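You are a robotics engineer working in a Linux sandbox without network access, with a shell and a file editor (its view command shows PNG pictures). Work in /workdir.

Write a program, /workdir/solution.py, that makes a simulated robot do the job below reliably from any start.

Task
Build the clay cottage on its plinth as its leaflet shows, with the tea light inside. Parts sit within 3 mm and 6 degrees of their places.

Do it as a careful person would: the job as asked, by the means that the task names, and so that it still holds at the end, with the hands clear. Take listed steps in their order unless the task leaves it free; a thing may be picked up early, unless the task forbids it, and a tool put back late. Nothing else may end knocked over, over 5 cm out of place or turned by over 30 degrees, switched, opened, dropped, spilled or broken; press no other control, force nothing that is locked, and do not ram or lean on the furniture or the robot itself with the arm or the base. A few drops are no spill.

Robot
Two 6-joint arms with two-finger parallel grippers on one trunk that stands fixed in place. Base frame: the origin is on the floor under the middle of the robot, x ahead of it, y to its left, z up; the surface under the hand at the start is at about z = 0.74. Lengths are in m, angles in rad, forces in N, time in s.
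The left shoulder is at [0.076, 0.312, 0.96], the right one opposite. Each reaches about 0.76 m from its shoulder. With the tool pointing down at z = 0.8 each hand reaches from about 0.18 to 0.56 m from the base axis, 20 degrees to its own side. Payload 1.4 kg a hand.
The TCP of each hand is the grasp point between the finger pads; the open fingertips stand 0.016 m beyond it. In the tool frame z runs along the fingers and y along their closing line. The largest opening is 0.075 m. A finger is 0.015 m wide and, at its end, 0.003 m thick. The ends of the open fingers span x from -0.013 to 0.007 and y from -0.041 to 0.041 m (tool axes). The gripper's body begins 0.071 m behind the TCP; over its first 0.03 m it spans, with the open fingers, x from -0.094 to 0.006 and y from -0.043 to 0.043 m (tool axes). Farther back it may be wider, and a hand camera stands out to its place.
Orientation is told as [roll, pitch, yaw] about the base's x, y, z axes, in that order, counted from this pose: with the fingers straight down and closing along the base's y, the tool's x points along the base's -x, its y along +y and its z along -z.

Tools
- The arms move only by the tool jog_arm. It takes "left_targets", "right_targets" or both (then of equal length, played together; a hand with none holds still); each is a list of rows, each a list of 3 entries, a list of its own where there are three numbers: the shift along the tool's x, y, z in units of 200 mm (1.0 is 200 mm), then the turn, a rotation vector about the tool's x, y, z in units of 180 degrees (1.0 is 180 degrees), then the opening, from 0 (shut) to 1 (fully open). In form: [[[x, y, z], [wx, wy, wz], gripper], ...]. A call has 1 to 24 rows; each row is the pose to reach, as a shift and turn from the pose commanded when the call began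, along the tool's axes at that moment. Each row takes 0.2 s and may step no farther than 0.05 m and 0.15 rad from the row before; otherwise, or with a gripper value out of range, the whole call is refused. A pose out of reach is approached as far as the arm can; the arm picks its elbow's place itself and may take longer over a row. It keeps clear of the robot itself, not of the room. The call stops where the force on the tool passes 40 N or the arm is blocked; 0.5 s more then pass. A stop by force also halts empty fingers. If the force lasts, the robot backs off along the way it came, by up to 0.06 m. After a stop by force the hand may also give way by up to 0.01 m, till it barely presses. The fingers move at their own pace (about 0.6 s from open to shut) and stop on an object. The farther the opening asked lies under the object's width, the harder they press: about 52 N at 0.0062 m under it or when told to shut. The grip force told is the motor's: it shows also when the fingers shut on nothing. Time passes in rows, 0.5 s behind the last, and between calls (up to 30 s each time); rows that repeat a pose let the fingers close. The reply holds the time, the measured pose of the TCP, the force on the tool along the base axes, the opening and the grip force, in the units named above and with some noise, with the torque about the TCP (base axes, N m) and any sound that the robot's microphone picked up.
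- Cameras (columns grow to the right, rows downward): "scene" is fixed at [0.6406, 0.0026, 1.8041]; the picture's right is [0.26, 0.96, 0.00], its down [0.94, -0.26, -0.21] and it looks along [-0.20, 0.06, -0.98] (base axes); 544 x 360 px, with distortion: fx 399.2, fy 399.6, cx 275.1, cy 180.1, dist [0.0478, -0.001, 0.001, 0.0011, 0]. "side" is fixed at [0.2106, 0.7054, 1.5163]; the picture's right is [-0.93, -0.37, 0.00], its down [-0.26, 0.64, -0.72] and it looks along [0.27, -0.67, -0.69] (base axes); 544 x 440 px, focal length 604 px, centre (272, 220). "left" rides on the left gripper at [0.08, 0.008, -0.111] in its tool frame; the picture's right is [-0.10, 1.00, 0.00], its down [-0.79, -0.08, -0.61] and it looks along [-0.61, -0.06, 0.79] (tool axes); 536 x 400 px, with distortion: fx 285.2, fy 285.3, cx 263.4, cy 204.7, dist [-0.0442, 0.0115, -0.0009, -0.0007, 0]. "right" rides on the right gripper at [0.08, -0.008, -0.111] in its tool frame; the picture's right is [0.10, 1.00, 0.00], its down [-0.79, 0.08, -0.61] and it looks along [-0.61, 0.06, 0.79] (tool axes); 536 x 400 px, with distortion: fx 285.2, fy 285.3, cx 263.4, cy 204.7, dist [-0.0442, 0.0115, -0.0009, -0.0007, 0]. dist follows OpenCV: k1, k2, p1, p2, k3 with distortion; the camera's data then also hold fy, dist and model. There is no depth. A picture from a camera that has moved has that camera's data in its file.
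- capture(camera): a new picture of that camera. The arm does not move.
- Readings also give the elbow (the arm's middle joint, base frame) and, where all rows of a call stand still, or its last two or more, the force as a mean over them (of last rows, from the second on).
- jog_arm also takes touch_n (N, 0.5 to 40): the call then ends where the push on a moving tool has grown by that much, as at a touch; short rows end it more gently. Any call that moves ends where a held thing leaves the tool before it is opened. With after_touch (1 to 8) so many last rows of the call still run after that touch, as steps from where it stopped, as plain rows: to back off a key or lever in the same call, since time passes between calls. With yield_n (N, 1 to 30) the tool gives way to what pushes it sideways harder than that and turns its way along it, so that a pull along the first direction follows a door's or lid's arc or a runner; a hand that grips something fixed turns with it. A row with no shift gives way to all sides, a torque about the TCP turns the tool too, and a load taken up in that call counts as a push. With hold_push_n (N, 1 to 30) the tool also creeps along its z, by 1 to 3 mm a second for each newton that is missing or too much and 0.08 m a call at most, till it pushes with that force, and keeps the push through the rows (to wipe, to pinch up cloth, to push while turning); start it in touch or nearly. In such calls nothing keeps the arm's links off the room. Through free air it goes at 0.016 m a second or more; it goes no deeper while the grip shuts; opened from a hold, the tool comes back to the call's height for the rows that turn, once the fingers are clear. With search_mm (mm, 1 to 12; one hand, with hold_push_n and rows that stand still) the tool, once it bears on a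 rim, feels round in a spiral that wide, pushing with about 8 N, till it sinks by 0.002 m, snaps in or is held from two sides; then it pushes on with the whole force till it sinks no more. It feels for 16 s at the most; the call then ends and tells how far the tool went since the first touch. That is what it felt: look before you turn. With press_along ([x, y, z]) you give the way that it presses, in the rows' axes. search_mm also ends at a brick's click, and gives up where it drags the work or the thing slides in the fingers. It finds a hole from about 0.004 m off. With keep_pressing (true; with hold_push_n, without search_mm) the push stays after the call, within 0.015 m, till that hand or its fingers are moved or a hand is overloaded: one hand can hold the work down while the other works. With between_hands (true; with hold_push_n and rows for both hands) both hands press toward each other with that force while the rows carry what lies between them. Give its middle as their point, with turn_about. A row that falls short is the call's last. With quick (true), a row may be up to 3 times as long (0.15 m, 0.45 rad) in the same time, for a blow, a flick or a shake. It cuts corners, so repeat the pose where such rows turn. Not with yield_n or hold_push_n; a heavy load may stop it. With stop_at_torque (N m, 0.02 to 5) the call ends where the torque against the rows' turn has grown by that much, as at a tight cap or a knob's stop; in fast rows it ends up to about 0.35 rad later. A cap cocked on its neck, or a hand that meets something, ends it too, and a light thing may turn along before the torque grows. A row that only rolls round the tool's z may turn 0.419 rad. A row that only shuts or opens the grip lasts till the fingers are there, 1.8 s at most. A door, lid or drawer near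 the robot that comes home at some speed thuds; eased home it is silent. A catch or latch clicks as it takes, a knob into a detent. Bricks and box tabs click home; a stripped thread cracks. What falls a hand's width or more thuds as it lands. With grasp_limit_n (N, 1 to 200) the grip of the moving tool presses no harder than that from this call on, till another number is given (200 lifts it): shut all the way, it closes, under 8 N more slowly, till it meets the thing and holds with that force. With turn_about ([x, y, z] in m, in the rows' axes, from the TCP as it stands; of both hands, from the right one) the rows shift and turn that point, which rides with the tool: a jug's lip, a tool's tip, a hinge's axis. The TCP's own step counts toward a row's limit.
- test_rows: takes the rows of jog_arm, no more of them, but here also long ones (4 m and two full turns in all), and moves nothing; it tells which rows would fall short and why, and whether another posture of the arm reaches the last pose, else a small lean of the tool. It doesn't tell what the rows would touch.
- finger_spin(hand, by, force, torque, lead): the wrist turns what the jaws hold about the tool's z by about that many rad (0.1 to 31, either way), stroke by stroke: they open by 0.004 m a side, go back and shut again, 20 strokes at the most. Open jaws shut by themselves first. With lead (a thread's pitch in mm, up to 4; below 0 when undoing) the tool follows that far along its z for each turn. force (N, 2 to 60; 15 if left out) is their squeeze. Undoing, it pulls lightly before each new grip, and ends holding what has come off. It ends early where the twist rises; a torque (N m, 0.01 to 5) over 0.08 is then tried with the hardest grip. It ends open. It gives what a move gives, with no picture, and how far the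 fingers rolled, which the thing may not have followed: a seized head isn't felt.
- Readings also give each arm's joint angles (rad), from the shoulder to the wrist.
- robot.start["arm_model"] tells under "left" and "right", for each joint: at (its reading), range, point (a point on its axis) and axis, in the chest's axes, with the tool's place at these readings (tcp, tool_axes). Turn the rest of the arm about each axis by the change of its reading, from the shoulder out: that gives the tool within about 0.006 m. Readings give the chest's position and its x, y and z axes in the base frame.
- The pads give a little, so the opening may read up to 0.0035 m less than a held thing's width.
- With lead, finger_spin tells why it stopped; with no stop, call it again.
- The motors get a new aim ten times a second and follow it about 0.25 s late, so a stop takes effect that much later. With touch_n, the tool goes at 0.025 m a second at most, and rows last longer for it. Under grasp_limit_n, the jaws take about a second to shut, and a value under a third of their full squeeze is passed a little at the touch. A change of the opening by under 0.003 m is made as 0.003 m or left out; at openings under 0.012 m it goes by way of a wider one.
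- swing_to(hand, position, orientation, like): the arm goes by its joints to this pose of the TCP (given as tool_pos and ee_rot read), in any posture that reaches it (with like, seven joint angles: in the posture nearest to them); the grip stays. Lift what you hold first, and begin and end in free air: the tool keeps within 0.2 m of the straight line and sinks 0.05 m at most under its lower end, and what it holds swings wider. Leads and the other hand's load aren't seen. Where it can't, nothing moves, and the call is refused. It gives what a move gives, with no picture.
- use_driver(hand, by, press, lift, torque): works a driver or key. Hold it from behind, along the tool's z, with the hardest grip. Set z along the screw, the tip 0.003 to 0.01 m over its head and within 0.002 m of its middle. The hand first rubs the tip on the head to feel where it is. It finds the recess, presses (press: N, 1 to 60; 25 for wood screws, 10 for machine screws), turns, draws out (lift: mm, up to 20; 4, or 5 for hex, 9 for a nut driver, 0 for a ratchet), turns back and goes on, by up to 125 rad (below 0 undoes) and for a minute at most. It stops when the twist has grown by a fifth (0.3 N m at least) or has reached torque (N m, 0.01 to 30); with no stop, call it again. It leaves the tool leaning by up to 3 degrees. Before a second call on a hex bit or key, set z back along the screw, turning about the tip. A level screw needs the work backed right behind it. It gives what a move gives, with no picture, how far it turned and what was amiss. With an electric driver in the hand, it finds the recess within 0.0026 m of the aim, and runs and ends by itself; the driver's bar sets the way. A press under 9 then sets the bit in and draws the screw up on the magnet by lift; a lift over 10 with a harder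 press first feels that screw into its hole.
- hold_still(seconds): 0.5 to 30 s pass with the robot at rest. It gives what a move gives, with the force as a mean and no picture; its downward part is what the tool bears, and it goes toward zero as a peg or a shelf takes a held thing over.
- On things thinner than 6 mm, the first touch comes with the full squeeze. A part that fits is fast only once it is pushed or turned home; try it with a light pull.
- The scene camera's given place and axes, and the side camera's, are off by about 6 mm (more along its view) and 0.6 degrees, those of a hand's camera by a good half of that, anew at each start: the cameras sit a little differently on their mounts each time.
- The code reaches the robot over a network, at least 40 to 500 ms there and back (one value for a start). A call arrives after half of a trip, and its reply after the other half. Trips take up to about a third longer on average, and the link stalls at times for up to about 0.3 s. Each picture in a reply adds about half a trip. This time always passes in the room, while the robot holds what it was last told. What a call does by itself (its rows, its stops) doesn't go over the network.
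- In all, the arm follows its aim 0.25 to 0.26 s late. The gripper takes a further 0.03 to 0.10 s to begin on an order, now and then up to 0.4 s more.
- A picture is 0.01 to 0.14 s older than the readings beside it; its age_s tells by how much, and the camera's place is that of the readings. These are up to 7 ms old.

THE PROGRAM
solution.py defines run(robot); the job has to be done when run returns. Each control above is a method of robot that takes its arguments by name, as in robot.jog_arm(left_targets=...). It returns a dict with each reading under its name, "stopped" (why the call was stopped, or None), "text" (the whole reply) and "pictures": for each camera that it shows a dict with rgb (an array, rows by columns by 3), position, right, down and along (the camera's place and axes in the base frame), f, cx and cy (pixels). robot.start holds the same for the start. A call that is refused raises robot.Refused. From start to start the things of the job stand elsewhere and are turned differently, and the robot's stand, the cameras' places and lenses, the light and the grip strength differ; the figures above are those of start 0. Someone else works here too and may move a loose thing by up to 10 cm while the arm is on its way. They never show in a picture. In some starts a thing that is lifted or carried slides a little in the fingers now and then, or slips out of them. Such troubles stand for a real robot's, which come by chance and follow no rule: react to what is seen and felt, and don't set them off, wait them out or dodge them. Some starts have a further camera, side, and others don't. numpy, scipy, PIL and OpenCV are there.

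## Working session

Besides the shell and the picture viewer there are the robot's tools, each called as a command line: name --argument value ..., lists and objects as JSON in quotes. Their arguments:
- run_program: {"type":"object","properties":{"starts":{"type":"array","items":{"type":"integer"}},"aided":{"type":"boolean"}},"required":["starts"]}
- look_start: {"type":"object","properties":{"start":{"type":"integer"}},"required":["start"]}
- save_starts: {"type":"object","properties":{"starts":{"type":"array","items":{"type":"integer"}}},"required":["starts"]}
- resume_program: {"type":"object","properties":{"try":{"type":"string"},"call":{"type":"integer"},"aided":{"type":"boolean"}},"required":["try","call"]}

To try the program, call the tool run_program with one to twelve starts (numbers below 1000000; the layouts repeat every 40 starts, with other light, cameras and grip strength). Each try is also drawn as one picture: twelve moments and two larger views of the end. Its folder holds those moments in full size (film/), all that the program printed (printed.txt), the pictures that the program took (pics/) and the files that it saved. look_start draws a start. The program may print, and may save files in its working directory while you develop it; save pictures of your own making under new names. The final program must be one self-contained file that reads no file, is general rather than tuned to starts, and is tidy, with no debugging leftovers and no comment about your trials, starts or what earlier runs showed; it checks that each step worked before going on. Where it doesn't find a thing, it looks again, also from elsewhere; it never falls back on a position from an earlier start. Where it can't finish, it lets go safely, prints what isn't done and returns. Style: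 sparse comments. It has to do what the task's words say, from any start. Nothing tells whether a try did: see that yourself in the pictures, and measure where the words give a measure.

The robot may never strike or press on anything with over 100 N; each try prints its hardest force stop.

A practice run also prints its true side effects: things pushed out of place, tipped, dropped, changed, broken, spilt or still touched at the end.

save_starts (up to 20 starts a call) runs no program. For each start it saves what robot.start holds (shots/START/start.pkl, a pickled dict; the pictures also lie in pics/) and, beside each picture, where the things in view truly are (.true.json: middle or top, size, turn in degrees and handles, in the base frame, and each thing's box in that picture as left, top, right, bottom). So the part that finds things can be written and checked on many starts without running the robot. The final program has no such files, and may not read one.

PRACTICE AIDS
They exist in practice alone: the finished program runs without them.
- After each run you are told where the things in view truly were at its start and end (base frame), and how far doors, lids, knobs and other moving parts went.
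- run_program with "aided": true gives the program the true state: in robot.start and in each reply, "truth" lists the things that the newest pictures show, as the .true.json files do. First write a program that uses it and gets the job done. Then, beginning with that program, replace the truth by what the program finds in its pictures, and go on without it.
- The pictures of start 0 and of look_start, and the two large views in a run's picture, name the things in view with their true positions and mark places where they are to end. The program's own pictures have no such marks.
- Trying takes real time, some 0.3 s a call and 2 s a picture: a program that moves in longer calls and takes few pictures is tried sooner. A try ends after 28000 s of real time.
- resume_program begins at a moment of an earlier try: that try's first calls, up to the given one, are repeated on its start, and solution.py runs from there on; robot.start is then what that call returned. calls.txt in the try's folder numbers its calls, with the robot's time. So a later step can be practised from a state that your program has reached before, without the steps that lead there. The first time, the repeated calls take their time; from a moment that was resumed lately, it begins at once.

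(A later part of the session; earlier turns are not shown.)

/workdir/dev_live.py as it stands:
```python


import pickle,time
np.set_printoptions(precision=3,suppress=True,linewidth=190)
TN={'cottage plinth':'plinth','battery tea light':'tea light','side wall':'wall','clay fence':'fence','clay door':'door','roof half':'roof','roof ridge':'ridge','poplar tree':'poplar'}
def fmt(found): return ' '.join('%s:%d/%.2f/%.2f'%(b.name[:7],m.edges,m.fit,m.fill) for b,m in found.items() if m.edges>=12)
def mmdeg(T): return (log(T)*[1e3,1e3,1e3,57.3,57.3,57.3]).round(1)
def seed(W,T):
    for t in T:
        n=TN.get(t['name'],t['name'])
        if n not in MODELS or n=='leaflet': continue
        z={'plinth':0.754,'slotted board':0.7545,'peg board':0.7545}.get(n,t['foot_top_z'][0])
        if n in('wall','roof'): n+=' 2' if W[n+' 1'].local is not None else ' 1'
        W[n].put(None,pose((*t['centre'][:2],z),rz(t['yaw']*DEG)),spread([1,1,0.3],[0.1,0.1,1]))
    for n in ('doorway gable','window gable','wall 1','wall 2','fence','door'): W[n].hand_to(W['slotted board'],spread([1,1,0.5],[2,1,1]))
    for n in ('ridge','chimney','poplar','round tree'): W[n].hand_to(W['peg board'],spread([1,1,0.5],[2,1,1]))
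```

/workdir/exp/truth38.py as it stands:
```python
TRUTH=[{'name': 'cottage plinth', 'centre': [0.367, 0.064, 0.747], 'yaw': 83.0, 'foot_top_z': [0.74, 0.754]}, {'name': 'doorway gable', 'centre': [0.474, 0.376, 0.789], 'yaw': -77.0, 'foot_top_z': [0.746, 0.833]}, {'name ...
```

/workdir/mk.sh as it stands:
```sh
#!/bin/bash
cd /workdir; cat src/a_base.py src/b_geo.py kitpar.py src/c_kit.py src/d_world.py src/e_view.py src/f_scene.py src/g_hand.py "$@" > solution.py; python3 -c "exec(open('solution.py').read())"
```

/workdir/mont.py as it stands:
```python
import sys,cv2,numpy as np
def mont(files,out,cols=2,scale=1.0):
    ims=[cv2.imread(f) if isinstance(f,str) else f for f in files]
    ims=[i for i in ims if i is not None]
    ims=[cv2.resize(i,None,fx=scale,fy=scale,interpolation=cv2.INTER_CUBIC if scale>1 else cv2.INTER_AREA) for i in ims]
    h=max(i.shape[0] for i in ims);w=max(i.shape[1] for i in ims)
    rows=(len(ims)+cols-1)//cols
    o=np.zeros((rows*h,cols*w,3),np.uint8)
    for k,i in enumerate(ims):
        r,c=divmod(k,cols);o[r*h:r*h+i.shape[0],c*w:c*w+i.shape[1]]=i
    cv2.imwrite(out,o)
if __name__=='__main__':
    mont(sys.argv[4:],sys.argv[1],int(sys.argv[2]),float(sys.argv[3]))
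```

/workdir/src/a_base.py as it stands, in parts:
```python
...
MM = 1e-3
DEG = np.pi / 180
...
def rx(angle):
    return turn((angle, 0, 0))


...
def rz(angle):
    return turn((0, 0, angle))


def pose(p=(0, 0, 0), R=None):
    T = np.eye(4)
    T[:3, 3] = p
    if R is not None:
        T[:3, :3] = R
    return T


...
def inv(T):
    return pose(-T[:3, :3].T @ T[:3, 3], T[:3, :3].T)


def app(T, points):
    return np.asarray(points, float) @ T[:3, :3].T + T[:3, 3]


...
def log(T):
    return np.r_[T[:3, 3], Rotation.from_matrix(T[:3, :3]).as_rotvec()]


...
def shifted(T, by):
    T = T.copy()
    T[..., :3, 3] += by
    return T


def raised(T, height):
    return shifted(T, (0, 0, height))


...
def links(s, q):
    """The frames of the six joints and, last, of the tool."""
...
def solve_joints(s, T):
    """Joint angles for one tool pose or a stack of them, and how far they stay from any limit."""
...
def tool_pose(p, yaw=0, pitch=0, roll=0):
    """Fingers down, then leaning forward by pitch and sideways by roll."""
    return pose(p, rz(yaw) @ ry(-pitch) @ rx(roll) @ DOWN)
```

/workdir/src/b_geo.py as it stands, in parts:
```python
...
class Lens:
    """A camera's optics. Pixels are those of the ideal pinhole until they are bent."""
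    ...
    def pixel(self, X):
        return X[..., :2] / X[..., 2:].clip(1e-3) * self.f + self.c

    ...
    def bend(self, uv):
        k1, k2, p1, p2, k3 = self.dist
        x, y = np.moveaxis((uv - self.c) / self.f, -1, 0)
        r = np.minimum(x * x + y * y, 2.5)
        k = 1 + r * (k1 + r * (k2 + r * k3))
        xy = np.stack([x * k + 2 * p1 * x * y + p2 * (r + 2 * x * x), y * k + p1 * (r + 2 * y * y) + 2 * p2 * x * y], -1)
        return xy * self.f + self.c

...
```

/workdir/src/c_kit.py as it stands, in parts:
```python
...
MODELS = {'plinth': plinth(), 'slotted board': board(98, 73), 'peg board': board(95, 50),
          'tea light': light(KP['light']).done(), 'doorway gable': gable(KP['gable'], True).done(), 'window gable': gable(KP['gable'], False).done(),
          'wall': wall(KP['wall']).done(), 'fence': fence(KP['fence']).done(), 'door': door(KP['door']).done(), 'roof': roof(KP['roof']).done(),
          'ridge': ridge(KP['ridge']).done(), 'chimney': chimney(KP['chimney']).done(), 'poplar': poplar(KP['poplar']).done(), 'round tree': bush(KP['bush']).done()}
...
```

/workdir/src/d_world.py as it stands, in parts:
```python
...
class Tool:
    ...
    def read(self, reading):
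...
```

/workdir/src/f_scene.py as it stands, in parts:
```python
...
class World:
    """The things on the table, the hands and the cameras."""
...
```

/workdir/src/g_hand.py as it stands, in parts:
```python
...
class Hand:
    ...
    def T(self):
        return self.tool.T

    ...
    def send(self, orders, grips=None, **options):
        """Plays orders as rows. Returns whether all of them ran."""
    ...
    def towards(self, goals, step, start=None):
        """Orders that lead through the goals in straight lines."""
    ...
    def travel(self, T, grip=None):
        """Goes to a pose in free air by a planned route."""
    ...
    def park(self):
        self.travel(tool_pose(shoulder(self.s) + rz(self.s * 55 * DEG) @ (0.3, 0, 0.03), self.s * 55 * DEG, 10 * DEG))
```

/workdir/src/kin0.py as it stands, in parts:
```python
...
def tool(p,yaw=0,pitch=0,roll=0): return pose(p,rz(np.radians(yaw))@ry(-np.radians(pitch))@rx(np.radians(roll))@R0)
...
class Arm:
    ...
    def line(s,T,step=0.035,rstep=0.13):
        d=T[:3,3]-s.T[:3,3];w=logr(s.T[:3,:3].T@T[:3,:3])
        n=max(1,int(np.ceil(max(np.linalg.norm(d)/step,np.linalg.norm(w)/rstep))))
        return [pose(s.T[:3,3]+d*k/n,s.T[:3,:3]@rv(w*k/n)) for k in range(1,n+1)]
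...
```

```bash
cd /workdir; grep -v '^   ' runs/010_start38/printed.txt | cut -c1-150
```

```text
doorway gable 0.38582994239324736
err [-1.1  2.1 -4.1 -0.2 -0.3 -0.3] [0.  0.3 1.1]
err [-1.8  0.6 -1.3 -0.4 -0.3  0.4] [ 0.3  0.5 -0.2]
err [-1.8  1.   0.5 -0.  -0.2  0.4] [-3.3 -0.5  0.3]
grip 0.0071 54.8 [-1.9  0.   0.3]
in hand [-1.  -0.1  0.7 -0.3  0.6 -0. ] 0.0071
show (0, 1, 0) -0.10544431033206567 0.025286403501905953
show (1, 0, 0) -0.1011987428310558 0.03107640712517232
err [-0.6  0.8 -3.8 -0.3 -0.5  0. ] [-0.9  0.2  0. ]
err [-0.   1.  -0.9 -0.1 -0.5  0.1] [-2.1  0.2  0. ]
err [ 0.6  0.3  1.7  0.2 -0.3  0.1] [ 1.   0.2 -1.2]
err [-0.8  0.2  1.3  0.1  0.2  0.2] [-0.7 -0.3 -0.7]
err [-1.4  0.5  1.7  0.1 -0.1  0.2] [-1.1  0.  -1.7]
down [-1.9  3.3 -7.8 -0.7 -0.3  0.2] [-1.   0.9  2.8]
after [ 2.7  3.3  7.  -1.1  0.1  4.6]
wall 1 0.3860696485347178
err [-1.6  2.5 -2.4 -0.6 -0.4 -0. ] [-0.2 -0.5  0.5]
err [-1.2  0.2  0.2 -0.5 -0.   0.2] [-0.8  0.5  2.1]
err [-1.2  0.3  0.2  0.2  0.   0.3] [-1.8  1.   1. ]
grip 0.0071 55.1 [-0.7  0.1  0.6]
in hand [-1.3  0.3 -0.1 -0.1  0.5 -0.2] 0.0071
show (0, 1, 0) -0.11510923170864203 0.03673267053538223
show (1, 0, 0) -0.10150637424590911 0.03974521423433798
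err [-2.1  0.5 -2.2 -0.1 -0.5  0.2] [-0.2  0.2 -0.1]
err [-1.   1.  -0.8  0.  -0.2 -0.2] [-1.1 -0.5 -0.4]
err [ 0.4  0.1  1.4  0.1 -0.3  0.3] [ 0.9  0.8 -1.4]
down [ 0.6  0.6  0.6  0.2  0.  -0.3] [-0.5  0.3  2.2]
after [-1.5  0.2  0.3 -0.9 -1.  -0.6]
fence 0.3653681443363738
err [-1.4  0.6 -1.4 -0.5  0.1 -0.2] [0.4 0.3 0.2]
err [-1.3  1.   0.2 -0.4  0.1  0.1] [0.7 0.6 0.4]
err [-1.7 -0.1 -0.2  0.  -0.2  0.6] [ 0.  -0.9  0. ]
grip 0.0062 55.5 [-0.7 -0.7  0.2]
in hand [-1.7 -1.1 -0.1 -1.5  1.6  0.6] 0.0062
show (0, 1, 0) -0.13079016164751783 0.02992568336627991
show (1, 0, 0) -0.10466351925688219 0.02589881998382708
err [-1.8  0.9  1.3 -0.  -0.4  0. ] [-2.5 -0.6  0.8]
err [-1.7  1.2 -0.4 -0.1 -0.5 -0. ] [0.2 0.  0.2]
err [-0.2  0.2  1.   0.2  0.1  0.1] [ 0.  -0.4 -0.1]
down [-0.3  0.2  0.9 -0.   0.   0.1] [0.  0.4 2.4]
after [-0.3  0.6 -1.5 -0.3 -1.7  0.3]
door 0.38901693944198645
err [ 0.6  0.4 -0.4 -0.3  0.2  0.1] [3.9 0.  0.4]
err [-1.3 -0.1  0.2  0.3 -0.   0.7] [-2.3  1.7  0.1]
err [-1.5  0.5 -1.5  0.2 -0.3  0.6] [-0.2  0.8  0.5]
grip 0.006 55.1 [0.1 0.1 1.3]
in hand [-0.1 -0.3 -1.3 -0.6 -1.1  0.1] 0.006
show (0, 1, 0) -0.11262248139487355 0.03323122885515412
show (1, 0, 0) -0.10038224451556556 0.030636477724894154
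err [-0.2  2.2 -2.3 -0.3 -0.1  0.2] [ 0.2 -0.2 -0.5]
err [-0.6  2.2  0.2 -0.3 -0.1  0.1] [0.1 0.3 0.5]
err [ 0.2 -0.4  1.6 -0.   0.1 -0.1] [-0.4  0.2 -0.7]
down [-1.5 -0.5 -0.2  0.1 -0.1  0.1] [0.7 0.  0.9]
after [ 1.6 -0.4  0.  -0.  -0.2 -0.4]
tea light 0.3765641552453656
err [-0.9  1.6 -1.7 -0.5  0.2  0.1] [ 0.7 -0.6  0.6]
err [ 0.8 -0.4  0.3  0.1 -0.   0.1] [-0.2  1.4  1.7]
err [ 1.1 -0.3  0.3  0.2  0.5  0.2] [0.3 0.3 0.3]
grip 0.0365 54.9 [-0.2 -0.1  0.8]
in hand [ 0.8  0.1  0.1  0.7 -0.5 -0.5] 0.0365
show (0, 1, 0) -0.12853673124122855 0.04082757319007245
show (1, 0, -0.6) -0.1244319287500415 0.027296250787600177
err [-1.5  3.3 -0.7 -0.4 -0.2  0.2] [ 0.1 -1.1  0.6]
err [ 0.7  0.2  1.1 -0.2  0.1  0.3] [ 0.8 -1.6 -0.7]
err [ 0.3 -0.1  1.3 -0.  -0.1  0.1] [ 1.5 -1.3 -0.8]
down [ 0.5 -0.2  0.7  0.   0.3  0.2] [0.2 1.5 3.3]
after [ 0.8  0.   0.1 -0.6 -0.4 -0.2]
ridge 0.34052747310944514
err [-2.   0.1 -1.1 -0.2 -0.3  0.5] [ 0.1 -0.4  0.1]
err [ 1.4 -0.7 -0.   0.2  0.1  0.2] [ 0.4  0.4 -0.6]
err [-0.1  0.6  0.1  0.3  0.1  0.2] [-0.3 -0.3  0.1]
grip 0.0211 54.9 [ 0.7 -0.5  0. ]
in hand [0.5 0.2 0.8 0.9 0.5 0. ] 0.0211
no show (1, 0, 0)
show (0, 1, 0) -0.10008129069215382 0.03528875910986787
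show (1, 0.5, -0.8) -0.13875097187870292 0.02577228398689834
err [-1.3 -0.5 -1.9  0.  -0.1  0.4] [-0.6 -0.7  0.5]
err [-1.4  1.1 -1.  -0.2 -0.3  0.1] [ 0.3 -0.1 -0.3]
err [ 0.8  0.6  0.6 -0.1 -0.2 -0.1] [ 1.9  1.2 -1.7]
err [ 1.1  0.5  0.7  0.2 -0.2 -0.1] [-0.2 -0.6  0.7]
err [-0.   1.6 -0.1  0.  -0.  -0.2] [-0.1 -0.7 -0.7]
down [-0.3  1.1 -0.7  0.  -0.1  0. ] [ 0.2  0.2 -0.3]
after [-0.8  0.   0.1 -0.3 -1.1  0.1]
chimney 0.39381040173772675
err [-0.6  0.2 -1.4  0.3 -0.4  0.5] [-0.8  0.1  0.7]
err [-1.3  0.  -0.8 -0.  -0.1 -0. ] [-0.5 -0.1  0.5]
err [-2.8 -0.4 -1.   0.1 -0.4 -0.1] [-0.5 -0.3  0. ]
grip 0.0167 55.3 [ 0.3 -1.   0.2]
in hand [-0.3  0.  -3.  -1.   0.2 -0.5] 0.0167
show (1, 0, 0) -0.10943284165344137 0.03298701515055499
err [-2.1  0.2 -2.   0.6 -0.3  0. ] [0.4 0.4 0.4]
err [0.  0.2 1.2 0.  0.4 0. ] [-0.5 -1.1 -0.4]
down [-1.9 -0.7  0.7  0.1 -0.1 -0.2] [ 0.   0.5 -0.5]
after [ 0.4  1.  -2.4  0.6 -2.3  0.2]
poplar 0.39349972983065007
err [ 0.7  0.4  0.2 -0.1  0.   0.7] [-2.4 -1.2  0.3]
err [-2.3 -1.4 -2.6  0.3 -0.3  0.2] [-0.3  0.5  0.9]
err [-1.4 -1.  -0.1  0.2 -0.2  0.1] [ 1.2 -0.5  0.6]
grip 0.0232 54.4 [ 0.8 -0.3  1.2]
in hand [-2.2 -0.2  0.7  1.3 -0.4  0. ] 0.0232
show (1, 0, 0) -0.10074591022213006 0.030171303755544023
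err [-0.1 -0.3 -2.8  0.2 -0.6  0.2] [-2.7  0.   1.1]
err [ 0.5  0.   0.6 -0.1 -0.1  0.2] [ 0.3 -0.5  0. ]
down [ 0.8  0.2 -0.2 -0.3 -0.2  0.2] [-1.9 -0.4  3. ]
after [ 1.3 -0.4  1.3 -0.4 -1.  -0.5]
round tree 0.3806406309930929
err [-1.7  0.1 -1.8 -0.2 -0.4  0.5] [-0.5  0.3  0.9]
err [ 0.8  2.2 -0.4  0.1 -0.2 -0.1] [ 0.3 -1.   1.2]
err [ 2.   1.5 -0.1 -0.2 -0.1 -0.1] [-0.3  0.   0.3]
grip 0.0311 54.8 [-0.5  0.2  0.1]
in hand [-1.   0.5  5.  -0.1  2.8 -0.4] 0.0311
show (1, 0, 0) -0.10861176759717825 0.027937807219123548
err [ 1.1  1.2 -0.3  0.3 -0.4 -0.1] [ 1.3 -0.7 -0.4]
err [ 0.3  1.6 -5.3 -0.2 -0.1  0.2] [-0.6 -0.1  6.2]
err [ 0.4  1.7 -5.4 -0.1 -0.   0.1] [-0.2 -1.8  9.3]
err [ 0.3  1.8 -5.4 -0.2  0.2  0.1] [-0.8 -1.2 14. ]
err [ 0.3  1.8 -5.4 -0.3  0.5  0.2] [ 0.1 -2.9 17.4]
down [  1.7   0.9 -14.   -0.1   1.2   0.4] [-2.2 -5.9 32.7]
after [-1.7 -0.2 14.1 -0.6  1.1 -0.4]
roof 2 0.39660268867029214
err [-1.  -0.5  3.1  0.6 -0.5  0.2] [-2.6 -1.   0.5]
err [-0.2  1.7 -0.8 -0.  -0.1  0.2] [0.2 0.  0.7]
err [-0.1  1.5 -0.8 -0.1 -0.2  0. ] [ 0.8  0.6 -0.2]
grip 0.0189 54.8 [0.5 0.2 1.2]
in hand [-0.3  0.1 -0.7  0.   0.4  0.1] 0.0189
show (1, 0, 0) -0.11288399316369552 0.026745894938210814
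show (0, 1, 0) -0.11674572651751974 0.03399635805072766
show (0.3, 0.3, -1) -0.147798253125191 0.02942287049781777
err [-1.4  1.8 -6.  -0.7 -1.  -0.1] [ 0.1 -0.2 -0.4]
err [ 1.7 -0.7  1.   0.4  0.6  0.3] [-1.3  0.4 -0.8]
err [-1.6  0.7  1.7  0.2 -0.3  0.2] [ 3.2  0.3 -0.8]
err [1.4 0.1 3.  0.1 0.1 0.3] [-1.3 -0.9 -0.4]
err [0.2 0.4 0.4 0.1 0.1 0.3] [-1.5 -0.9 -1.5]
down [-2.6  1.3 -2.3 -0.2 -0.7  0.2] [ 0.9  0.3 -0.3]
after [-2.5 -1.3  0.7  0.1 -0.4  0.1]
```

```bash
cd /workdir; cat > t.py <<'E'
exec(open('dev2.py').read())
O=pickle.load(open('runs/010_start38/log.pkl','rb'))
ims=[]
for o in O:
    if o['tag'][0]!='show': continue
    n=o['tag'][1];lens=Lens(o['pic']);M=MODELS[n.rstrip(' 12')];T=inv(o['C'])@o['bodies'][n]
    uv=lens.bend(lens.pixel(app(T,M.middle)));x,y=np.int32(uv);im=cv2.copyMakeBorder(o['pic']['rgb'][...,::-1],150,150,150,150,cv2.BORDER_CONSTANT)[y+30:y+270,x+30:x+270]
    ims.append(im.copy());print(o['tag'])
mont(ims,'v/a.png',6,1.3)
E
python3 t.py
```

```text
('show', 'doorway gable', (0, 1, 0))
('show', 'doorway gable', (1, 0, 0))
('show', 'wall 1', (0, 1, 0))
('show', 'wall 1', (1, 0, 0))
('show', 'fence', (0, 1, 0))
('show', 'fence', (1, 0, 0))
('show', 'door', (0, 1, 0))
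('show', 'door', (1, 0, 0))
('show', 'tea light', (0, 1, 0))
('show', 'tea light', (1, 0, -0.6))
('show', 'ridge', (0, 1, 0))
('show', 'ridge', (1, 0.5, -0.8))
('show', 'chimney', (1, 0, 0))
('show', 'poplar', (1, 0, 0))
('show', 'round tree', (1, 0, 0))
('show', 'roof 2', (1, 0, 0))
('show', 'roof 2', (0, 1, 0))
('show', 'roof 2', (0.3, 0.3, -1))
```

View /workdir/v/a.png

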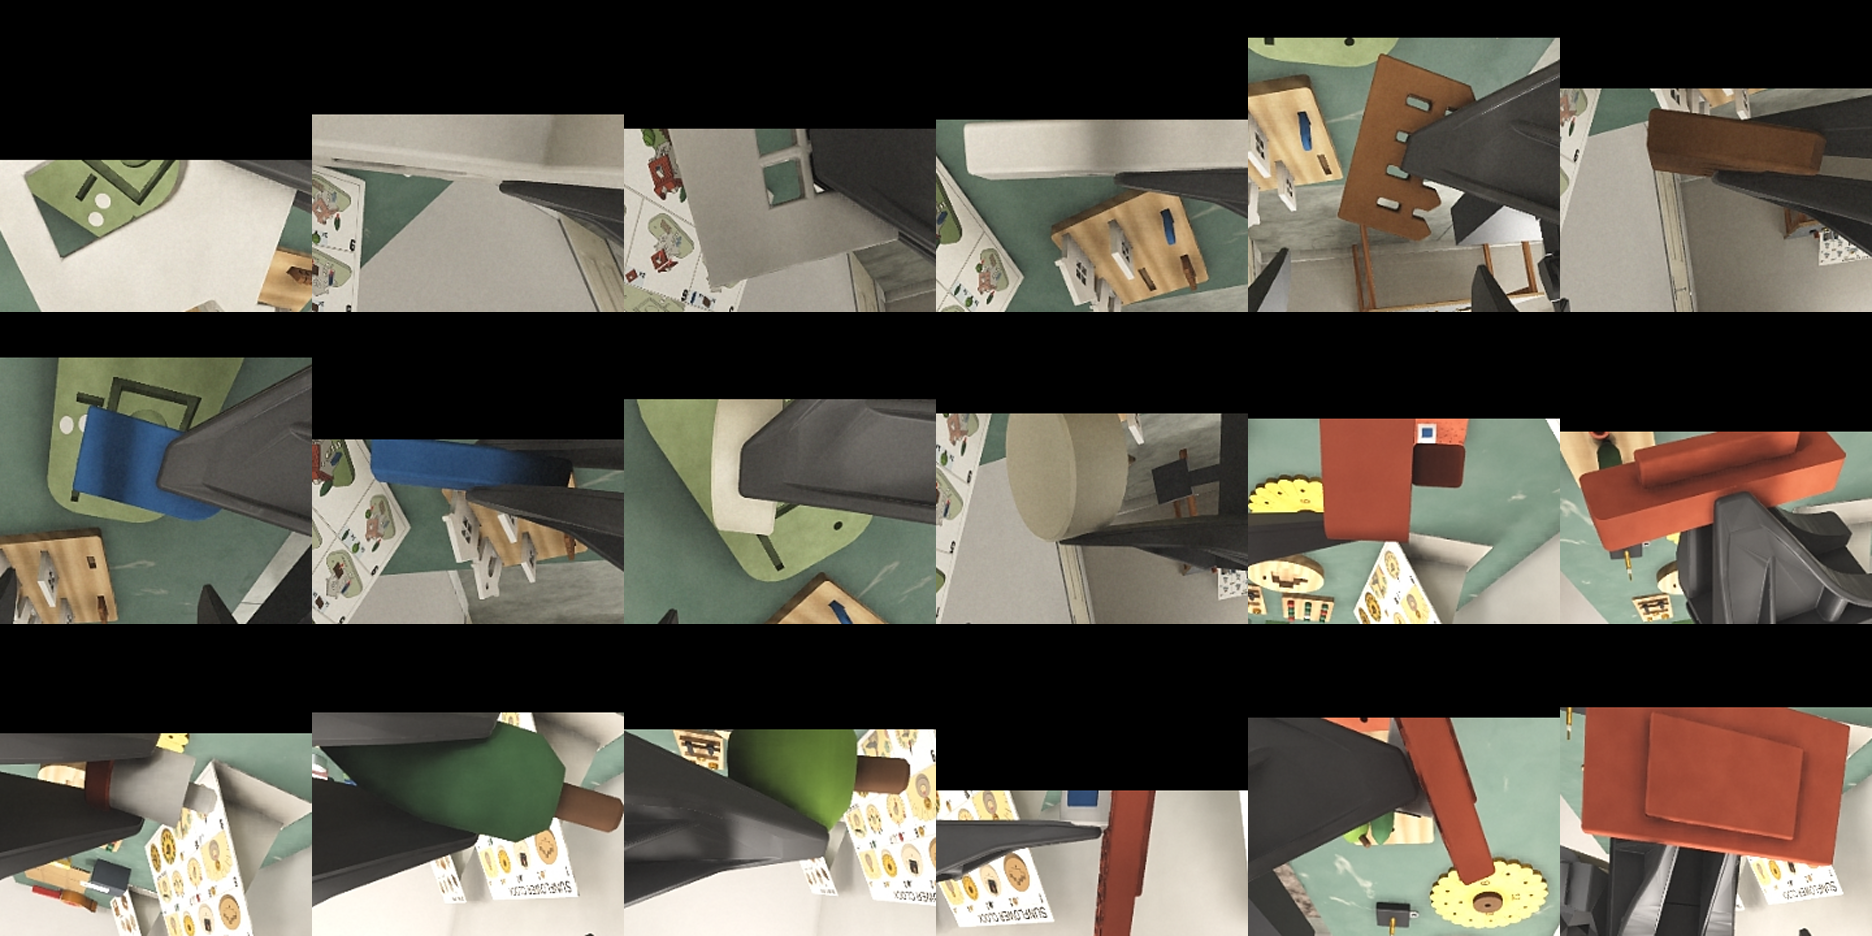

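```bash
cd /workdir; cat >> dev2.py <<'E'
def rect(pic,T,x0,x1,y0,y1,res=0.1,step=5):
    lens=Lens(pic);X,Y=np.meshgrid(np.arange(x0,x1,res),np.arange(y1,y0,-res));P=app(T,np.stack([X,Y,0*X],-1)*MM)
    uv=lens.bend(lens.pixel(P)).astype(np.float32);im=cv2.remap(pic['rgb'][...,::-1].copy(),uv[...,0],uv[...,1],cv2.INTER_CUBIC)
    g=im.copy()
    for x in range(int(np.ceil(x0/step))*step,int(x1),step):
        c=int((x-x0)/res);cv2.line(g,(c,0),(c,9999),(255,255,0) if x else (0,0,255),1)
        if x%(2*step)==0: cv2.putText(im,str(x),(c+1,10),0,0.35,(255,0,255))
    for y in range(int(np.ceil(y0/step))*step,int(y1),step):
        c=int((y1-y)/res);cv2.line(g,(0,c),(9999,c),(255,255,0) if y else (0,0,255),1)
        if y%(2*step)==0: cv2.putText(im,str(y),(1,c-1),0,0.35,(255,0,255))
    return cv2.addWeighted(im,0.7,g,0.3,0)
def facing(T):
    e=inv(T)[:3,3];return T@pose(R=rz(np.arctan2(e[1],e[0])+np.pi/2)@rx(np.pi/2))
E
cat > t.py <<'E'
exec(open('dev2.py').read())
O=[o for o in pickle.load(open('runs/010_start38/log.pkl','rb')) if o['tag'][0]=='show']
def TT(o): return inv(o['C'])@o['bodies'][o['tag'][1]]
ims=[rect(O[k]['pic'],facing(TT(O[k])),-22,22,-5,75 if k==13 else 50) for k in (12,13,14,8)]
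mont(ims,'v/a.png',4)
E
python3 t.py
```

```text
(no output)
```

View /workdir/v/a.png

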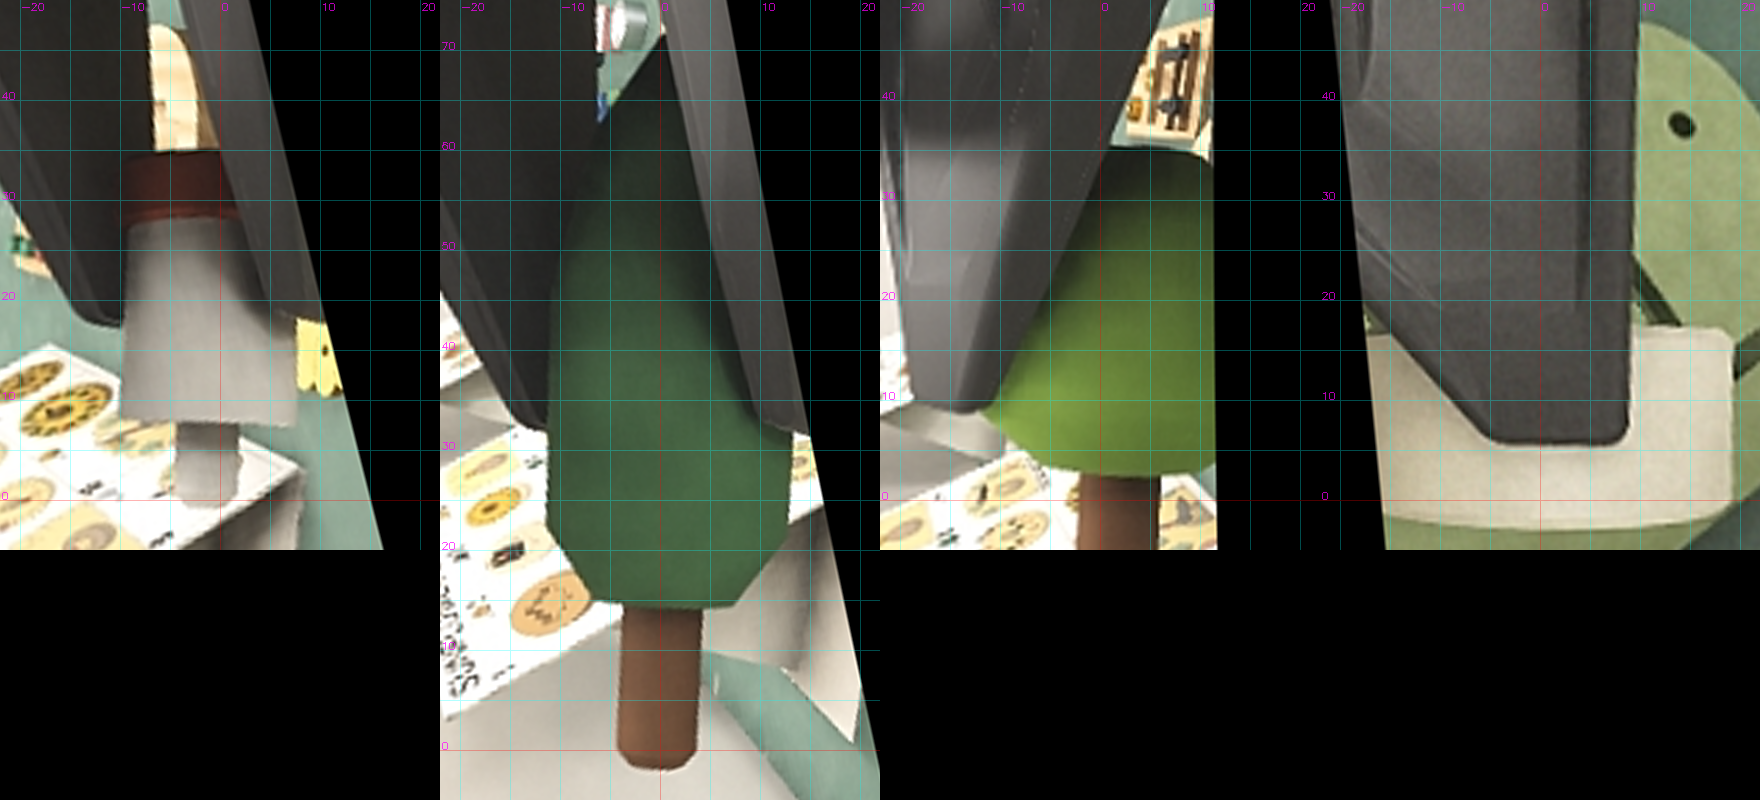

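```bash
cd /workdir; cat > t.py <<'E'
exec(open('dev2.py').read())
A=pickle.load(open('runs/010_start38/log.pkl','rb'));O=[o for o in A if o['tag'][0]=='show']
def TT(o): return inv(o['C'])@o['bodies'][o['tag'][1]]
XZ=pose(R=rx(np.pi/2));YZ=pose(R=rz(np.pi/2)@rx(np.pi/2))
def end(o,y):
    T=TT(o);s=np.sign(inv(T)[1,3]);print(inv(T)[:3,3]);return T@pose((0,s*y*MM,0))@XZ
ims=[rect(O[10]['pic'],end(O[10],44),-20,20,-8,30,0.09),rect(O[10]['pic'],end(O[10],27),-20,20,-8,30,0.09),rect(O[16]['pic'],end(O[16],44),-32,32,-8,30,0.12),
rect(O[17]['pic'],TT(O[17]),-32,32,-50,50,0.2),rect(O[11]['pic'],TT(O[11]),-32,32,-50,50,0.2),rect(O[15]['pic'],TT(O[15])@pose((0.0245,0,0))@YZ,-50,50,-8,30,0.18)]
print(inv(TT(O[15]))[:3,3],inv(TT(O[17]))[:3,3],inv(TT(O[11]))[:3,3])
mont(ims,'v/a.png',3)
r=[o for o in A if o['tag'][1] in('round tree','poplar','chimney','roof 2','tea light') and o['tag'][0] in('pre','held')]
mont([o['pic']['rgb'][::-1,::-1,::-1][130:400,130:400].copy() for o in r],'v/b.png',5,1.4)
E
python3 t.py
```

```text
[0.003 0.103 0.009]
[0.003 0.103 0.009]
[0.005 0.121 0.009]
[ 0.118 -0.015  0.012] [-0.041 -0.035 -0.126] [-0.106 -0.052 -0.07 ]
```

View /workdir/v/a.png

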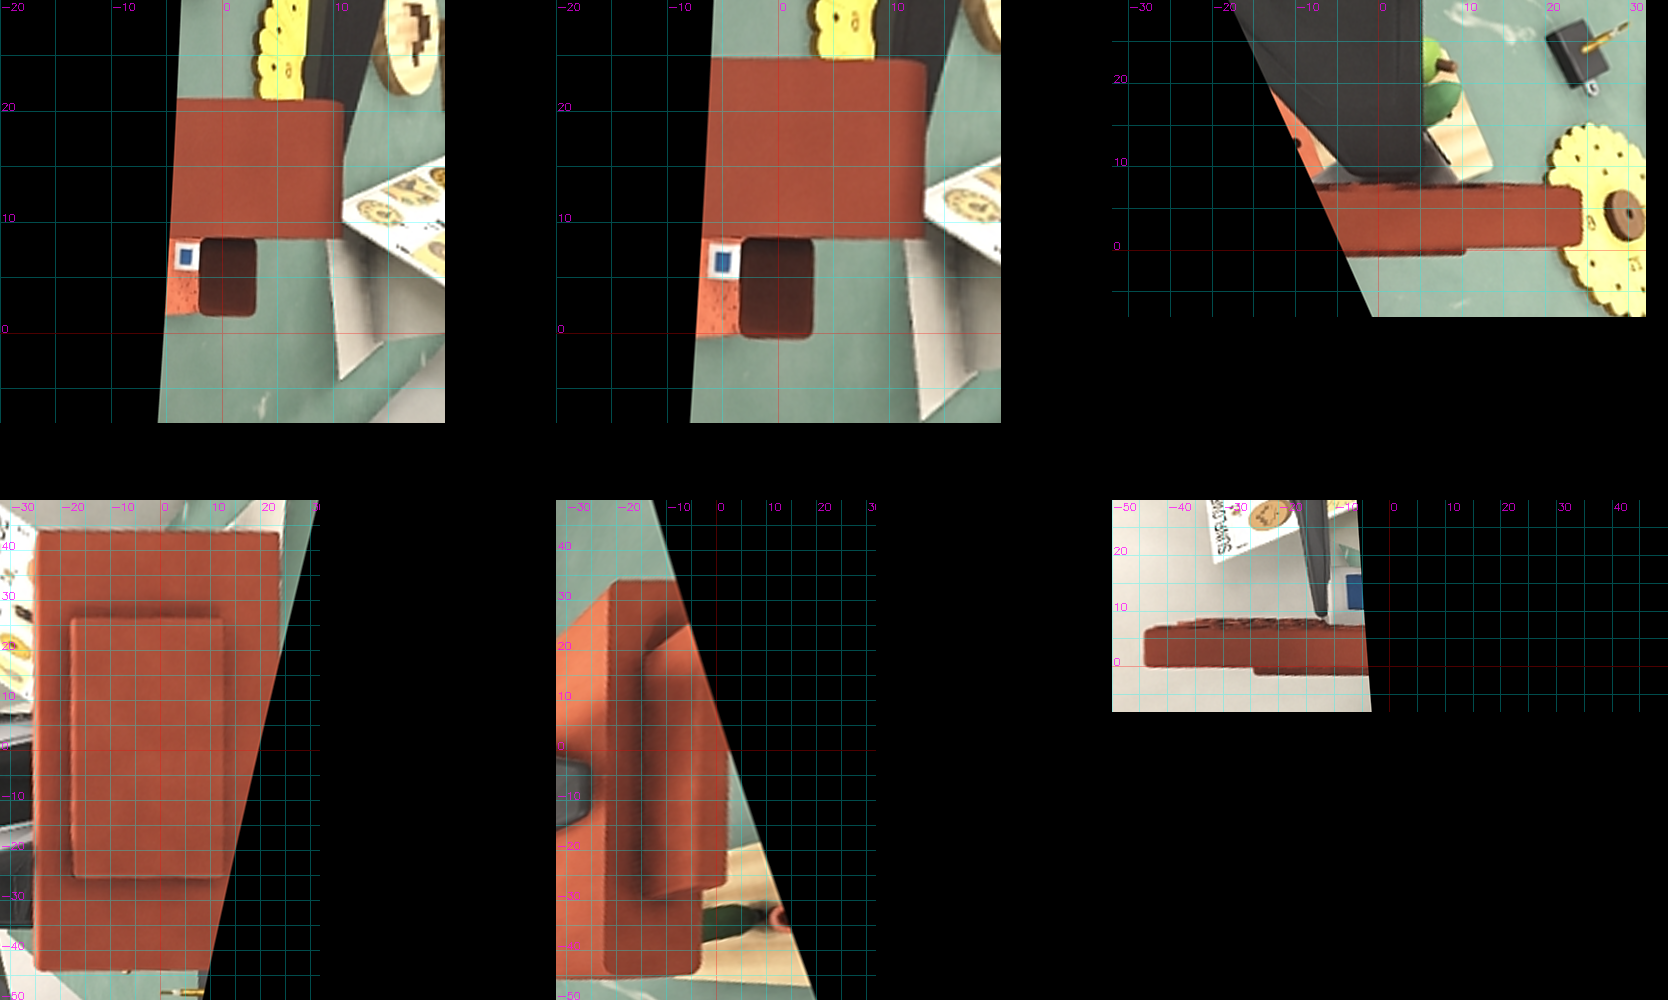

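View /workdir/v/b.png

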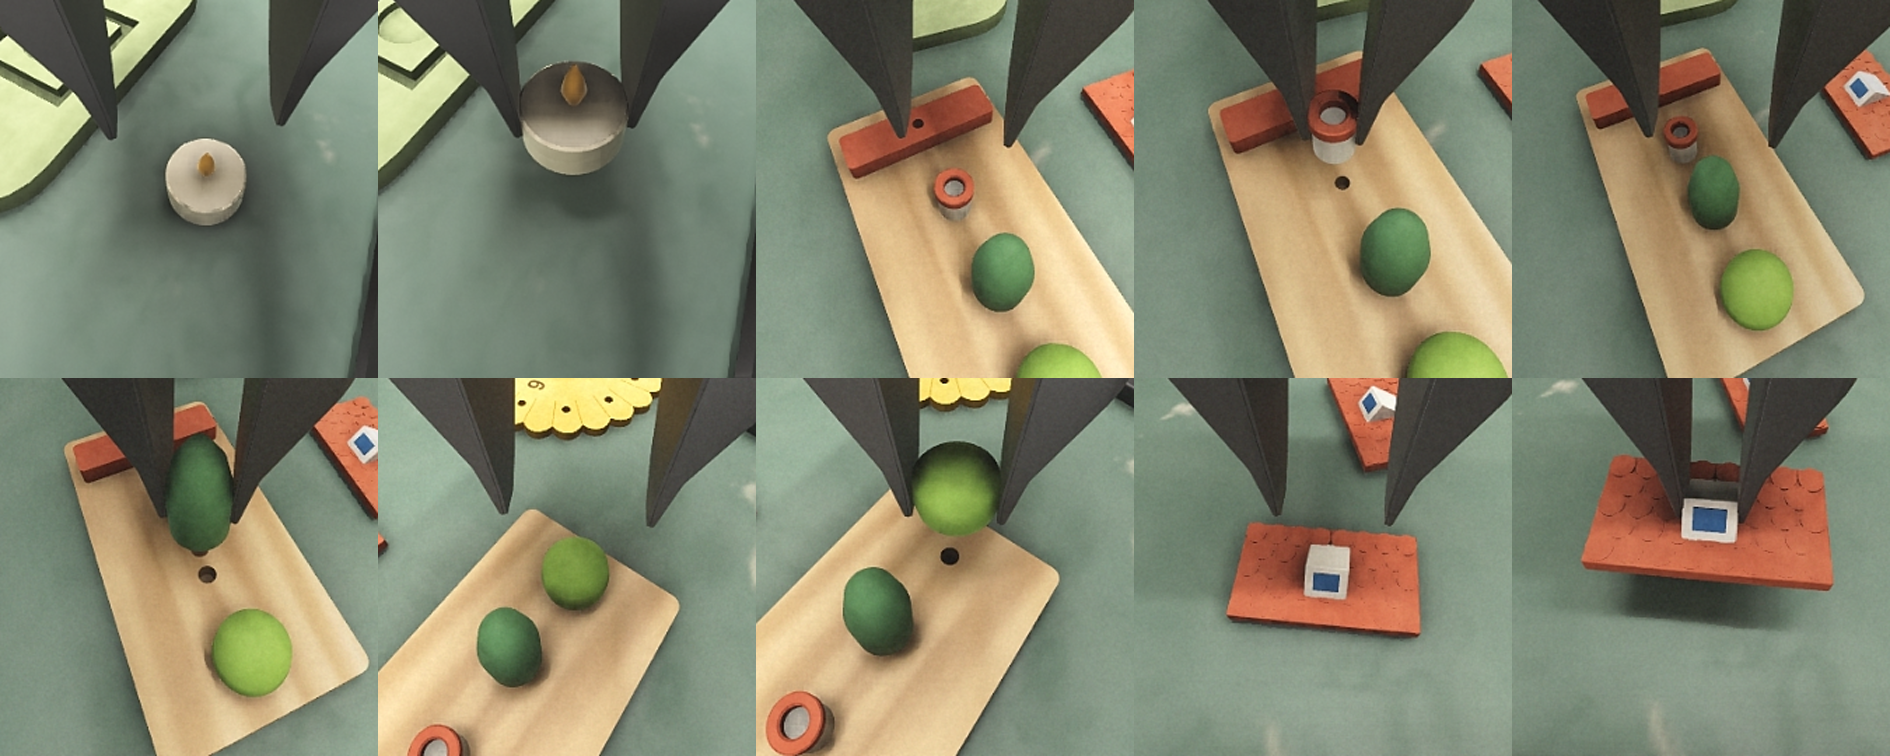

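```bash
cd /workdir; ls exp; cat exp/e5.py 2>/dev/null | head -60; head -c 5000 runs/008_start38/printed.txt
```

```text
e1.py
e2.py
e3.py
e4.py
e5.py
e6.py
e7.py
truth38.py
OFF={'left':np.array([-17,9,-2,51,23,8.])*1e-3,'right':np.array([-2,-3,16,-10,9,-26.])*1e-3}
def run(robot):
    A=Arm(robot,'right');L=Arm(robot,'left')
    log=[]
    def cap(a,tag,b=None):
        r=robot.capture(camera=a.side);log.append((tag,a.side,a.T.copy(),{k:v for k,v in (b or a).last.items() if k not in('pictures','truth')},r['pictures'][a.side]))
    def cal(a,T): return fk(a.s,ik(a.s,T)-OFF[a.side])
    def show(a):
        r=a.last;print(r['t'],r[a.side+'_tool_pos'],r[a.side+'_ft_force'],r[a.side+'_grip_width'],r[a.side+'_grip_force'],r['stopped'],[k for k in r['text'].split('\n') if not k.startswith(('left_','right_','chest','t:','left joints','right joints'))])
    jmove(A,tool([0.3,-0.42,0.97],0,10))
    for a in (L,A):
        jmove(a,tool([0.45,0.45*a.s,1.15],20*a.s,85))
        for g in (1,0.8,0.6,0.4,0.25,0.12,0):
            a.go(a.T,g,hold=2);cap(a,'grip')
        a.go(a.T,1,hold=2)
        jmove(a,tool([0.3,0.42*a.s,0.97],0,10))
    jmove(L,tool([0.42,0.12,0.95],-15,5))
    jmove(A,tool([0.42,-0.04,0.93],85,40));show(A)
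    for y in (-120,-90,-45,0,45,85):
        jmove(L,tool([0.42,0.085,0.85],y,0));cap(A,'other',L);show(L)
    L.go(L.T,0.1,hold=2)
    for y in (85,0,-90):
        jmove(L,tool([0.42,0.085,0.85],y,0));cap(A,'other',L);show(L)
    jmove(A,tool([0.3,-0.42,0.97],0,10))
    P=pose((0.367,0.064,0.754),rz(np.radians(83)))
    c=(P@[0,0.012,0,1])[:3]+[0.004,0,0]
    jmove(L,cal(L,tool(c+[0,0,0.08],-7,0)));L.go(L.T,0.065/0.075,hold=1)
    L.go(cal(L,tool(c+[0,0,0.022],-7,0)));cap(L,'pl');show(L)
    L.go(cal(L,tool(c+[0,0,0.006],-7,0)),step=0.005);show(L);cap(L,'pl')
    L.go(L.T,0,hold=3);show(L)
    for k in range(1,9):
        L.go(cal(L,tool(c+[0.014*k,-0.005*k,0.008],-7-8*k,0)),step=0.005);show(L)
    cap(L,'pl')
    L.go(L.T,0.065/0.075,hold=3);show(L)
    L.go(cal(L,tool(c+[0.1,-0.04,0.15],-7-64,0)));show(L)
    jmove(L,tool([0.3,0.30,0.95],0,0))
    pickle.dump(log,open('log.pkl','wb'))
55.8 [0.4184, -0.0411, 0.9301] [-3.4, -0.6, 0.9] 0.075 0.1 None []
60.0 [0.4203, 0.1073, 0.8826] [0.5, 0.0, -0.5] 0.0743 0.0 None ['left hand out of reach, approached as far as the arm can: row 18 (row 18: the arm would meet the other arm; short by 0.008 m and 0.122 rad)']
62.4 [0.4204, 0.1052, 0.8833] [-3.5, 1.7, -1.6] 0.0743 0.0 None []
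65.5 [0.4205, 0.1045, 0.8839] [0.7, -0.1, 0.2] 0.0743 0.0 None []
68.6 [0.4195, 0.1048, 0.8799] [3.9, -1.4, -0.6] 0.0743 0.1 None []
71.7 [0.4192, 0.105, 0.8796] [-2.3, 0.3, -1.4] 0.0743 0.1 None []
73.5 [0.421, 0.1049, 0.8807] [1.3, 0.1, 0.2] 0.0743 0.1 None ['left hand out of reach, approached as far as the arm can: row 5 (row 5: joint 6 at its end (1 is at the shoulder); short by 0.001 m and 0.07 rad)']
76.4 [0.4208, 0.105, 0.8807] [-0.4, 0.2, -1.2] 0.0066 0.1 None []
81.6 [0.4223, 0.1056, 0.8833] [3.3, -1.6, 0.2] 0.0066 0.1 None []
86.7 [0.4214, 0.1054, 0.88] [-1.5, 1.4, -0.7] 0.0066 0.1 None []
98.2 [0.3747, 0.0578, 0.8118] [0.5, 0.5, 0.8] 0.0655 0.1 None []
100.0 [0.3751, 0.058, 0.796] [-1.0, 0.5, 0.6] 0.0655 0.0 None []
102.1 [0.3746, 0.0584, 0.7947] [0.5, 1.0, 0.6] 0.0 42.6 None []
103.5 [0.3885, 0.0552, 0.7968] [-1.1, 1.9, 0.9] 0.0 42.3 None []
104.7 [0.4039, 0.0542, 0.7979] [-3.3, 1.5, -0.6] 0.0 42.0 None []
106.0 [0.4182, 0.0503, 0.798] [-2.4, 1.6, -0.4] 0.0 42.3 None []
107.2 [0.4328, 0.0476, 0.7984] [-1.8, 0.7, 0.2] 0.0 42.4 None []
108.4 [0.447, 0.0446, 0.799] [-5.0, 2.5, 1.1] 0.0 42.1 None []
109.9 [0.4617, 0.0412, 0.799] [-4.6, 3.2, 0.3] 0.0 43.0 None []
111.1 [0.4761, 0.0381, 0.7995] [-3.2, 1.9, -0.3] 0.0 42.1 None []
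112.3 [0.4888, 0.0366, 0.7983] [-3.7, 2.2, -0.2] 0.0 42.8 None []
114.4 [0.4908, 0.0359, 0.8001] [-0.9, 0.6, -0.3] 0.0652 0.1 None []
Traceback (most recent call last):
  File "solution.py", line 125, in run
    L.go(cal(L,tool(c+[0.1,-0.04,0.15],-7-64,0)));show(L)
         ~~~^^^^^^^^^^^^^^^^^^^^^^^^^^^^^^^^^^^^
  File "solution.py", line 97, in cal
    def cal(a,T): return fk(a.s,ik(a.s,T)-OFF[a.side])
                                ~~~~~~~~~^~~~~~~~~~~~
TypeError: unsupported operand type(s) for -: 'NoneType' and 'float'
```

```bash
cd /workdir; cat > exp/e8.py <<'E'
def run(robot):
    W=World(robot);L,R=W.hands;seed(W,TRUTH);rng=np.random.default_rng(1);OUT=[]
    R.park();h=L
    def rec(tag): OUT.append((tag,h.order.copy(),h.tool.reading.copy(),h.force.copy()))
    FK=lambda q:links(h.s,q)[-1]
    for P in (tool_pose((0.41,0.02,0.82),-30*DEG,10*DEG),tool_pose((0.42,0.04,0.82),40*DEG,0*DEG)):
        h.travel(P);rec('start');O=h.order.copy()
        for k in range(3): h.send([h.order]*3);rec('hold')
        for k in range(14):
            G=shifted(O,np.r_[rng.uniform(-2,2,2),0]*MM);h.send(h.towards([raised(G,0.012)],0.012)+h.towards([G],0.004,raised(G,0.012)));rec('above')
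        for k in range(14):
            G=shifted(O,np.r_[rng.uniform(-2,2,2),0]*MM);q=solve_joints(h.s,G)[0];d=np.array([10,-25,-20,15,15,12])*1e-3
            h.send([FK(q+d*a) for a in (0.5,1,1,0.66,0.33,0)]);rec('joint')
        for k in range(14):
            G=shifted(O,np.r_[rng.uniform(-2,2,2),0]*MM);q=solve_joints(h.s,G)[0];d=np.array([6,-18,15,10,9,8])*1e-3
            h.send([FK(q+d*a) for a in (1,1,-0.9,-0.9,0.8,0.8,-0.7,-0.7,0.6,0.6,-0.5,-0.5,0.4,0.4,0)]);rec('degauss')
        for k in range(25):
            h.send([shifted(O,np.r_[rng.uniform(-1.5,1.5,2),0]*MM)]);rec('small')
        for k in range(16):
            h.send([raised(O,-k*MM)]);rec('down')
        for k in range(12):
            h.send([shifted(O,(k*0.5*MM,0,-0.015))]);rec('x')
        for k in range(12):
            h.send([shifted(O,(5.5*MM,k*0.5*MM,-0.015))]);rec('y')
    pickle.dump(OUT,open('log.pkl','wb'))
E
./mk.sh dev_live.py exp/truth38.py exp/e8.py
```

```text
(no output)
```

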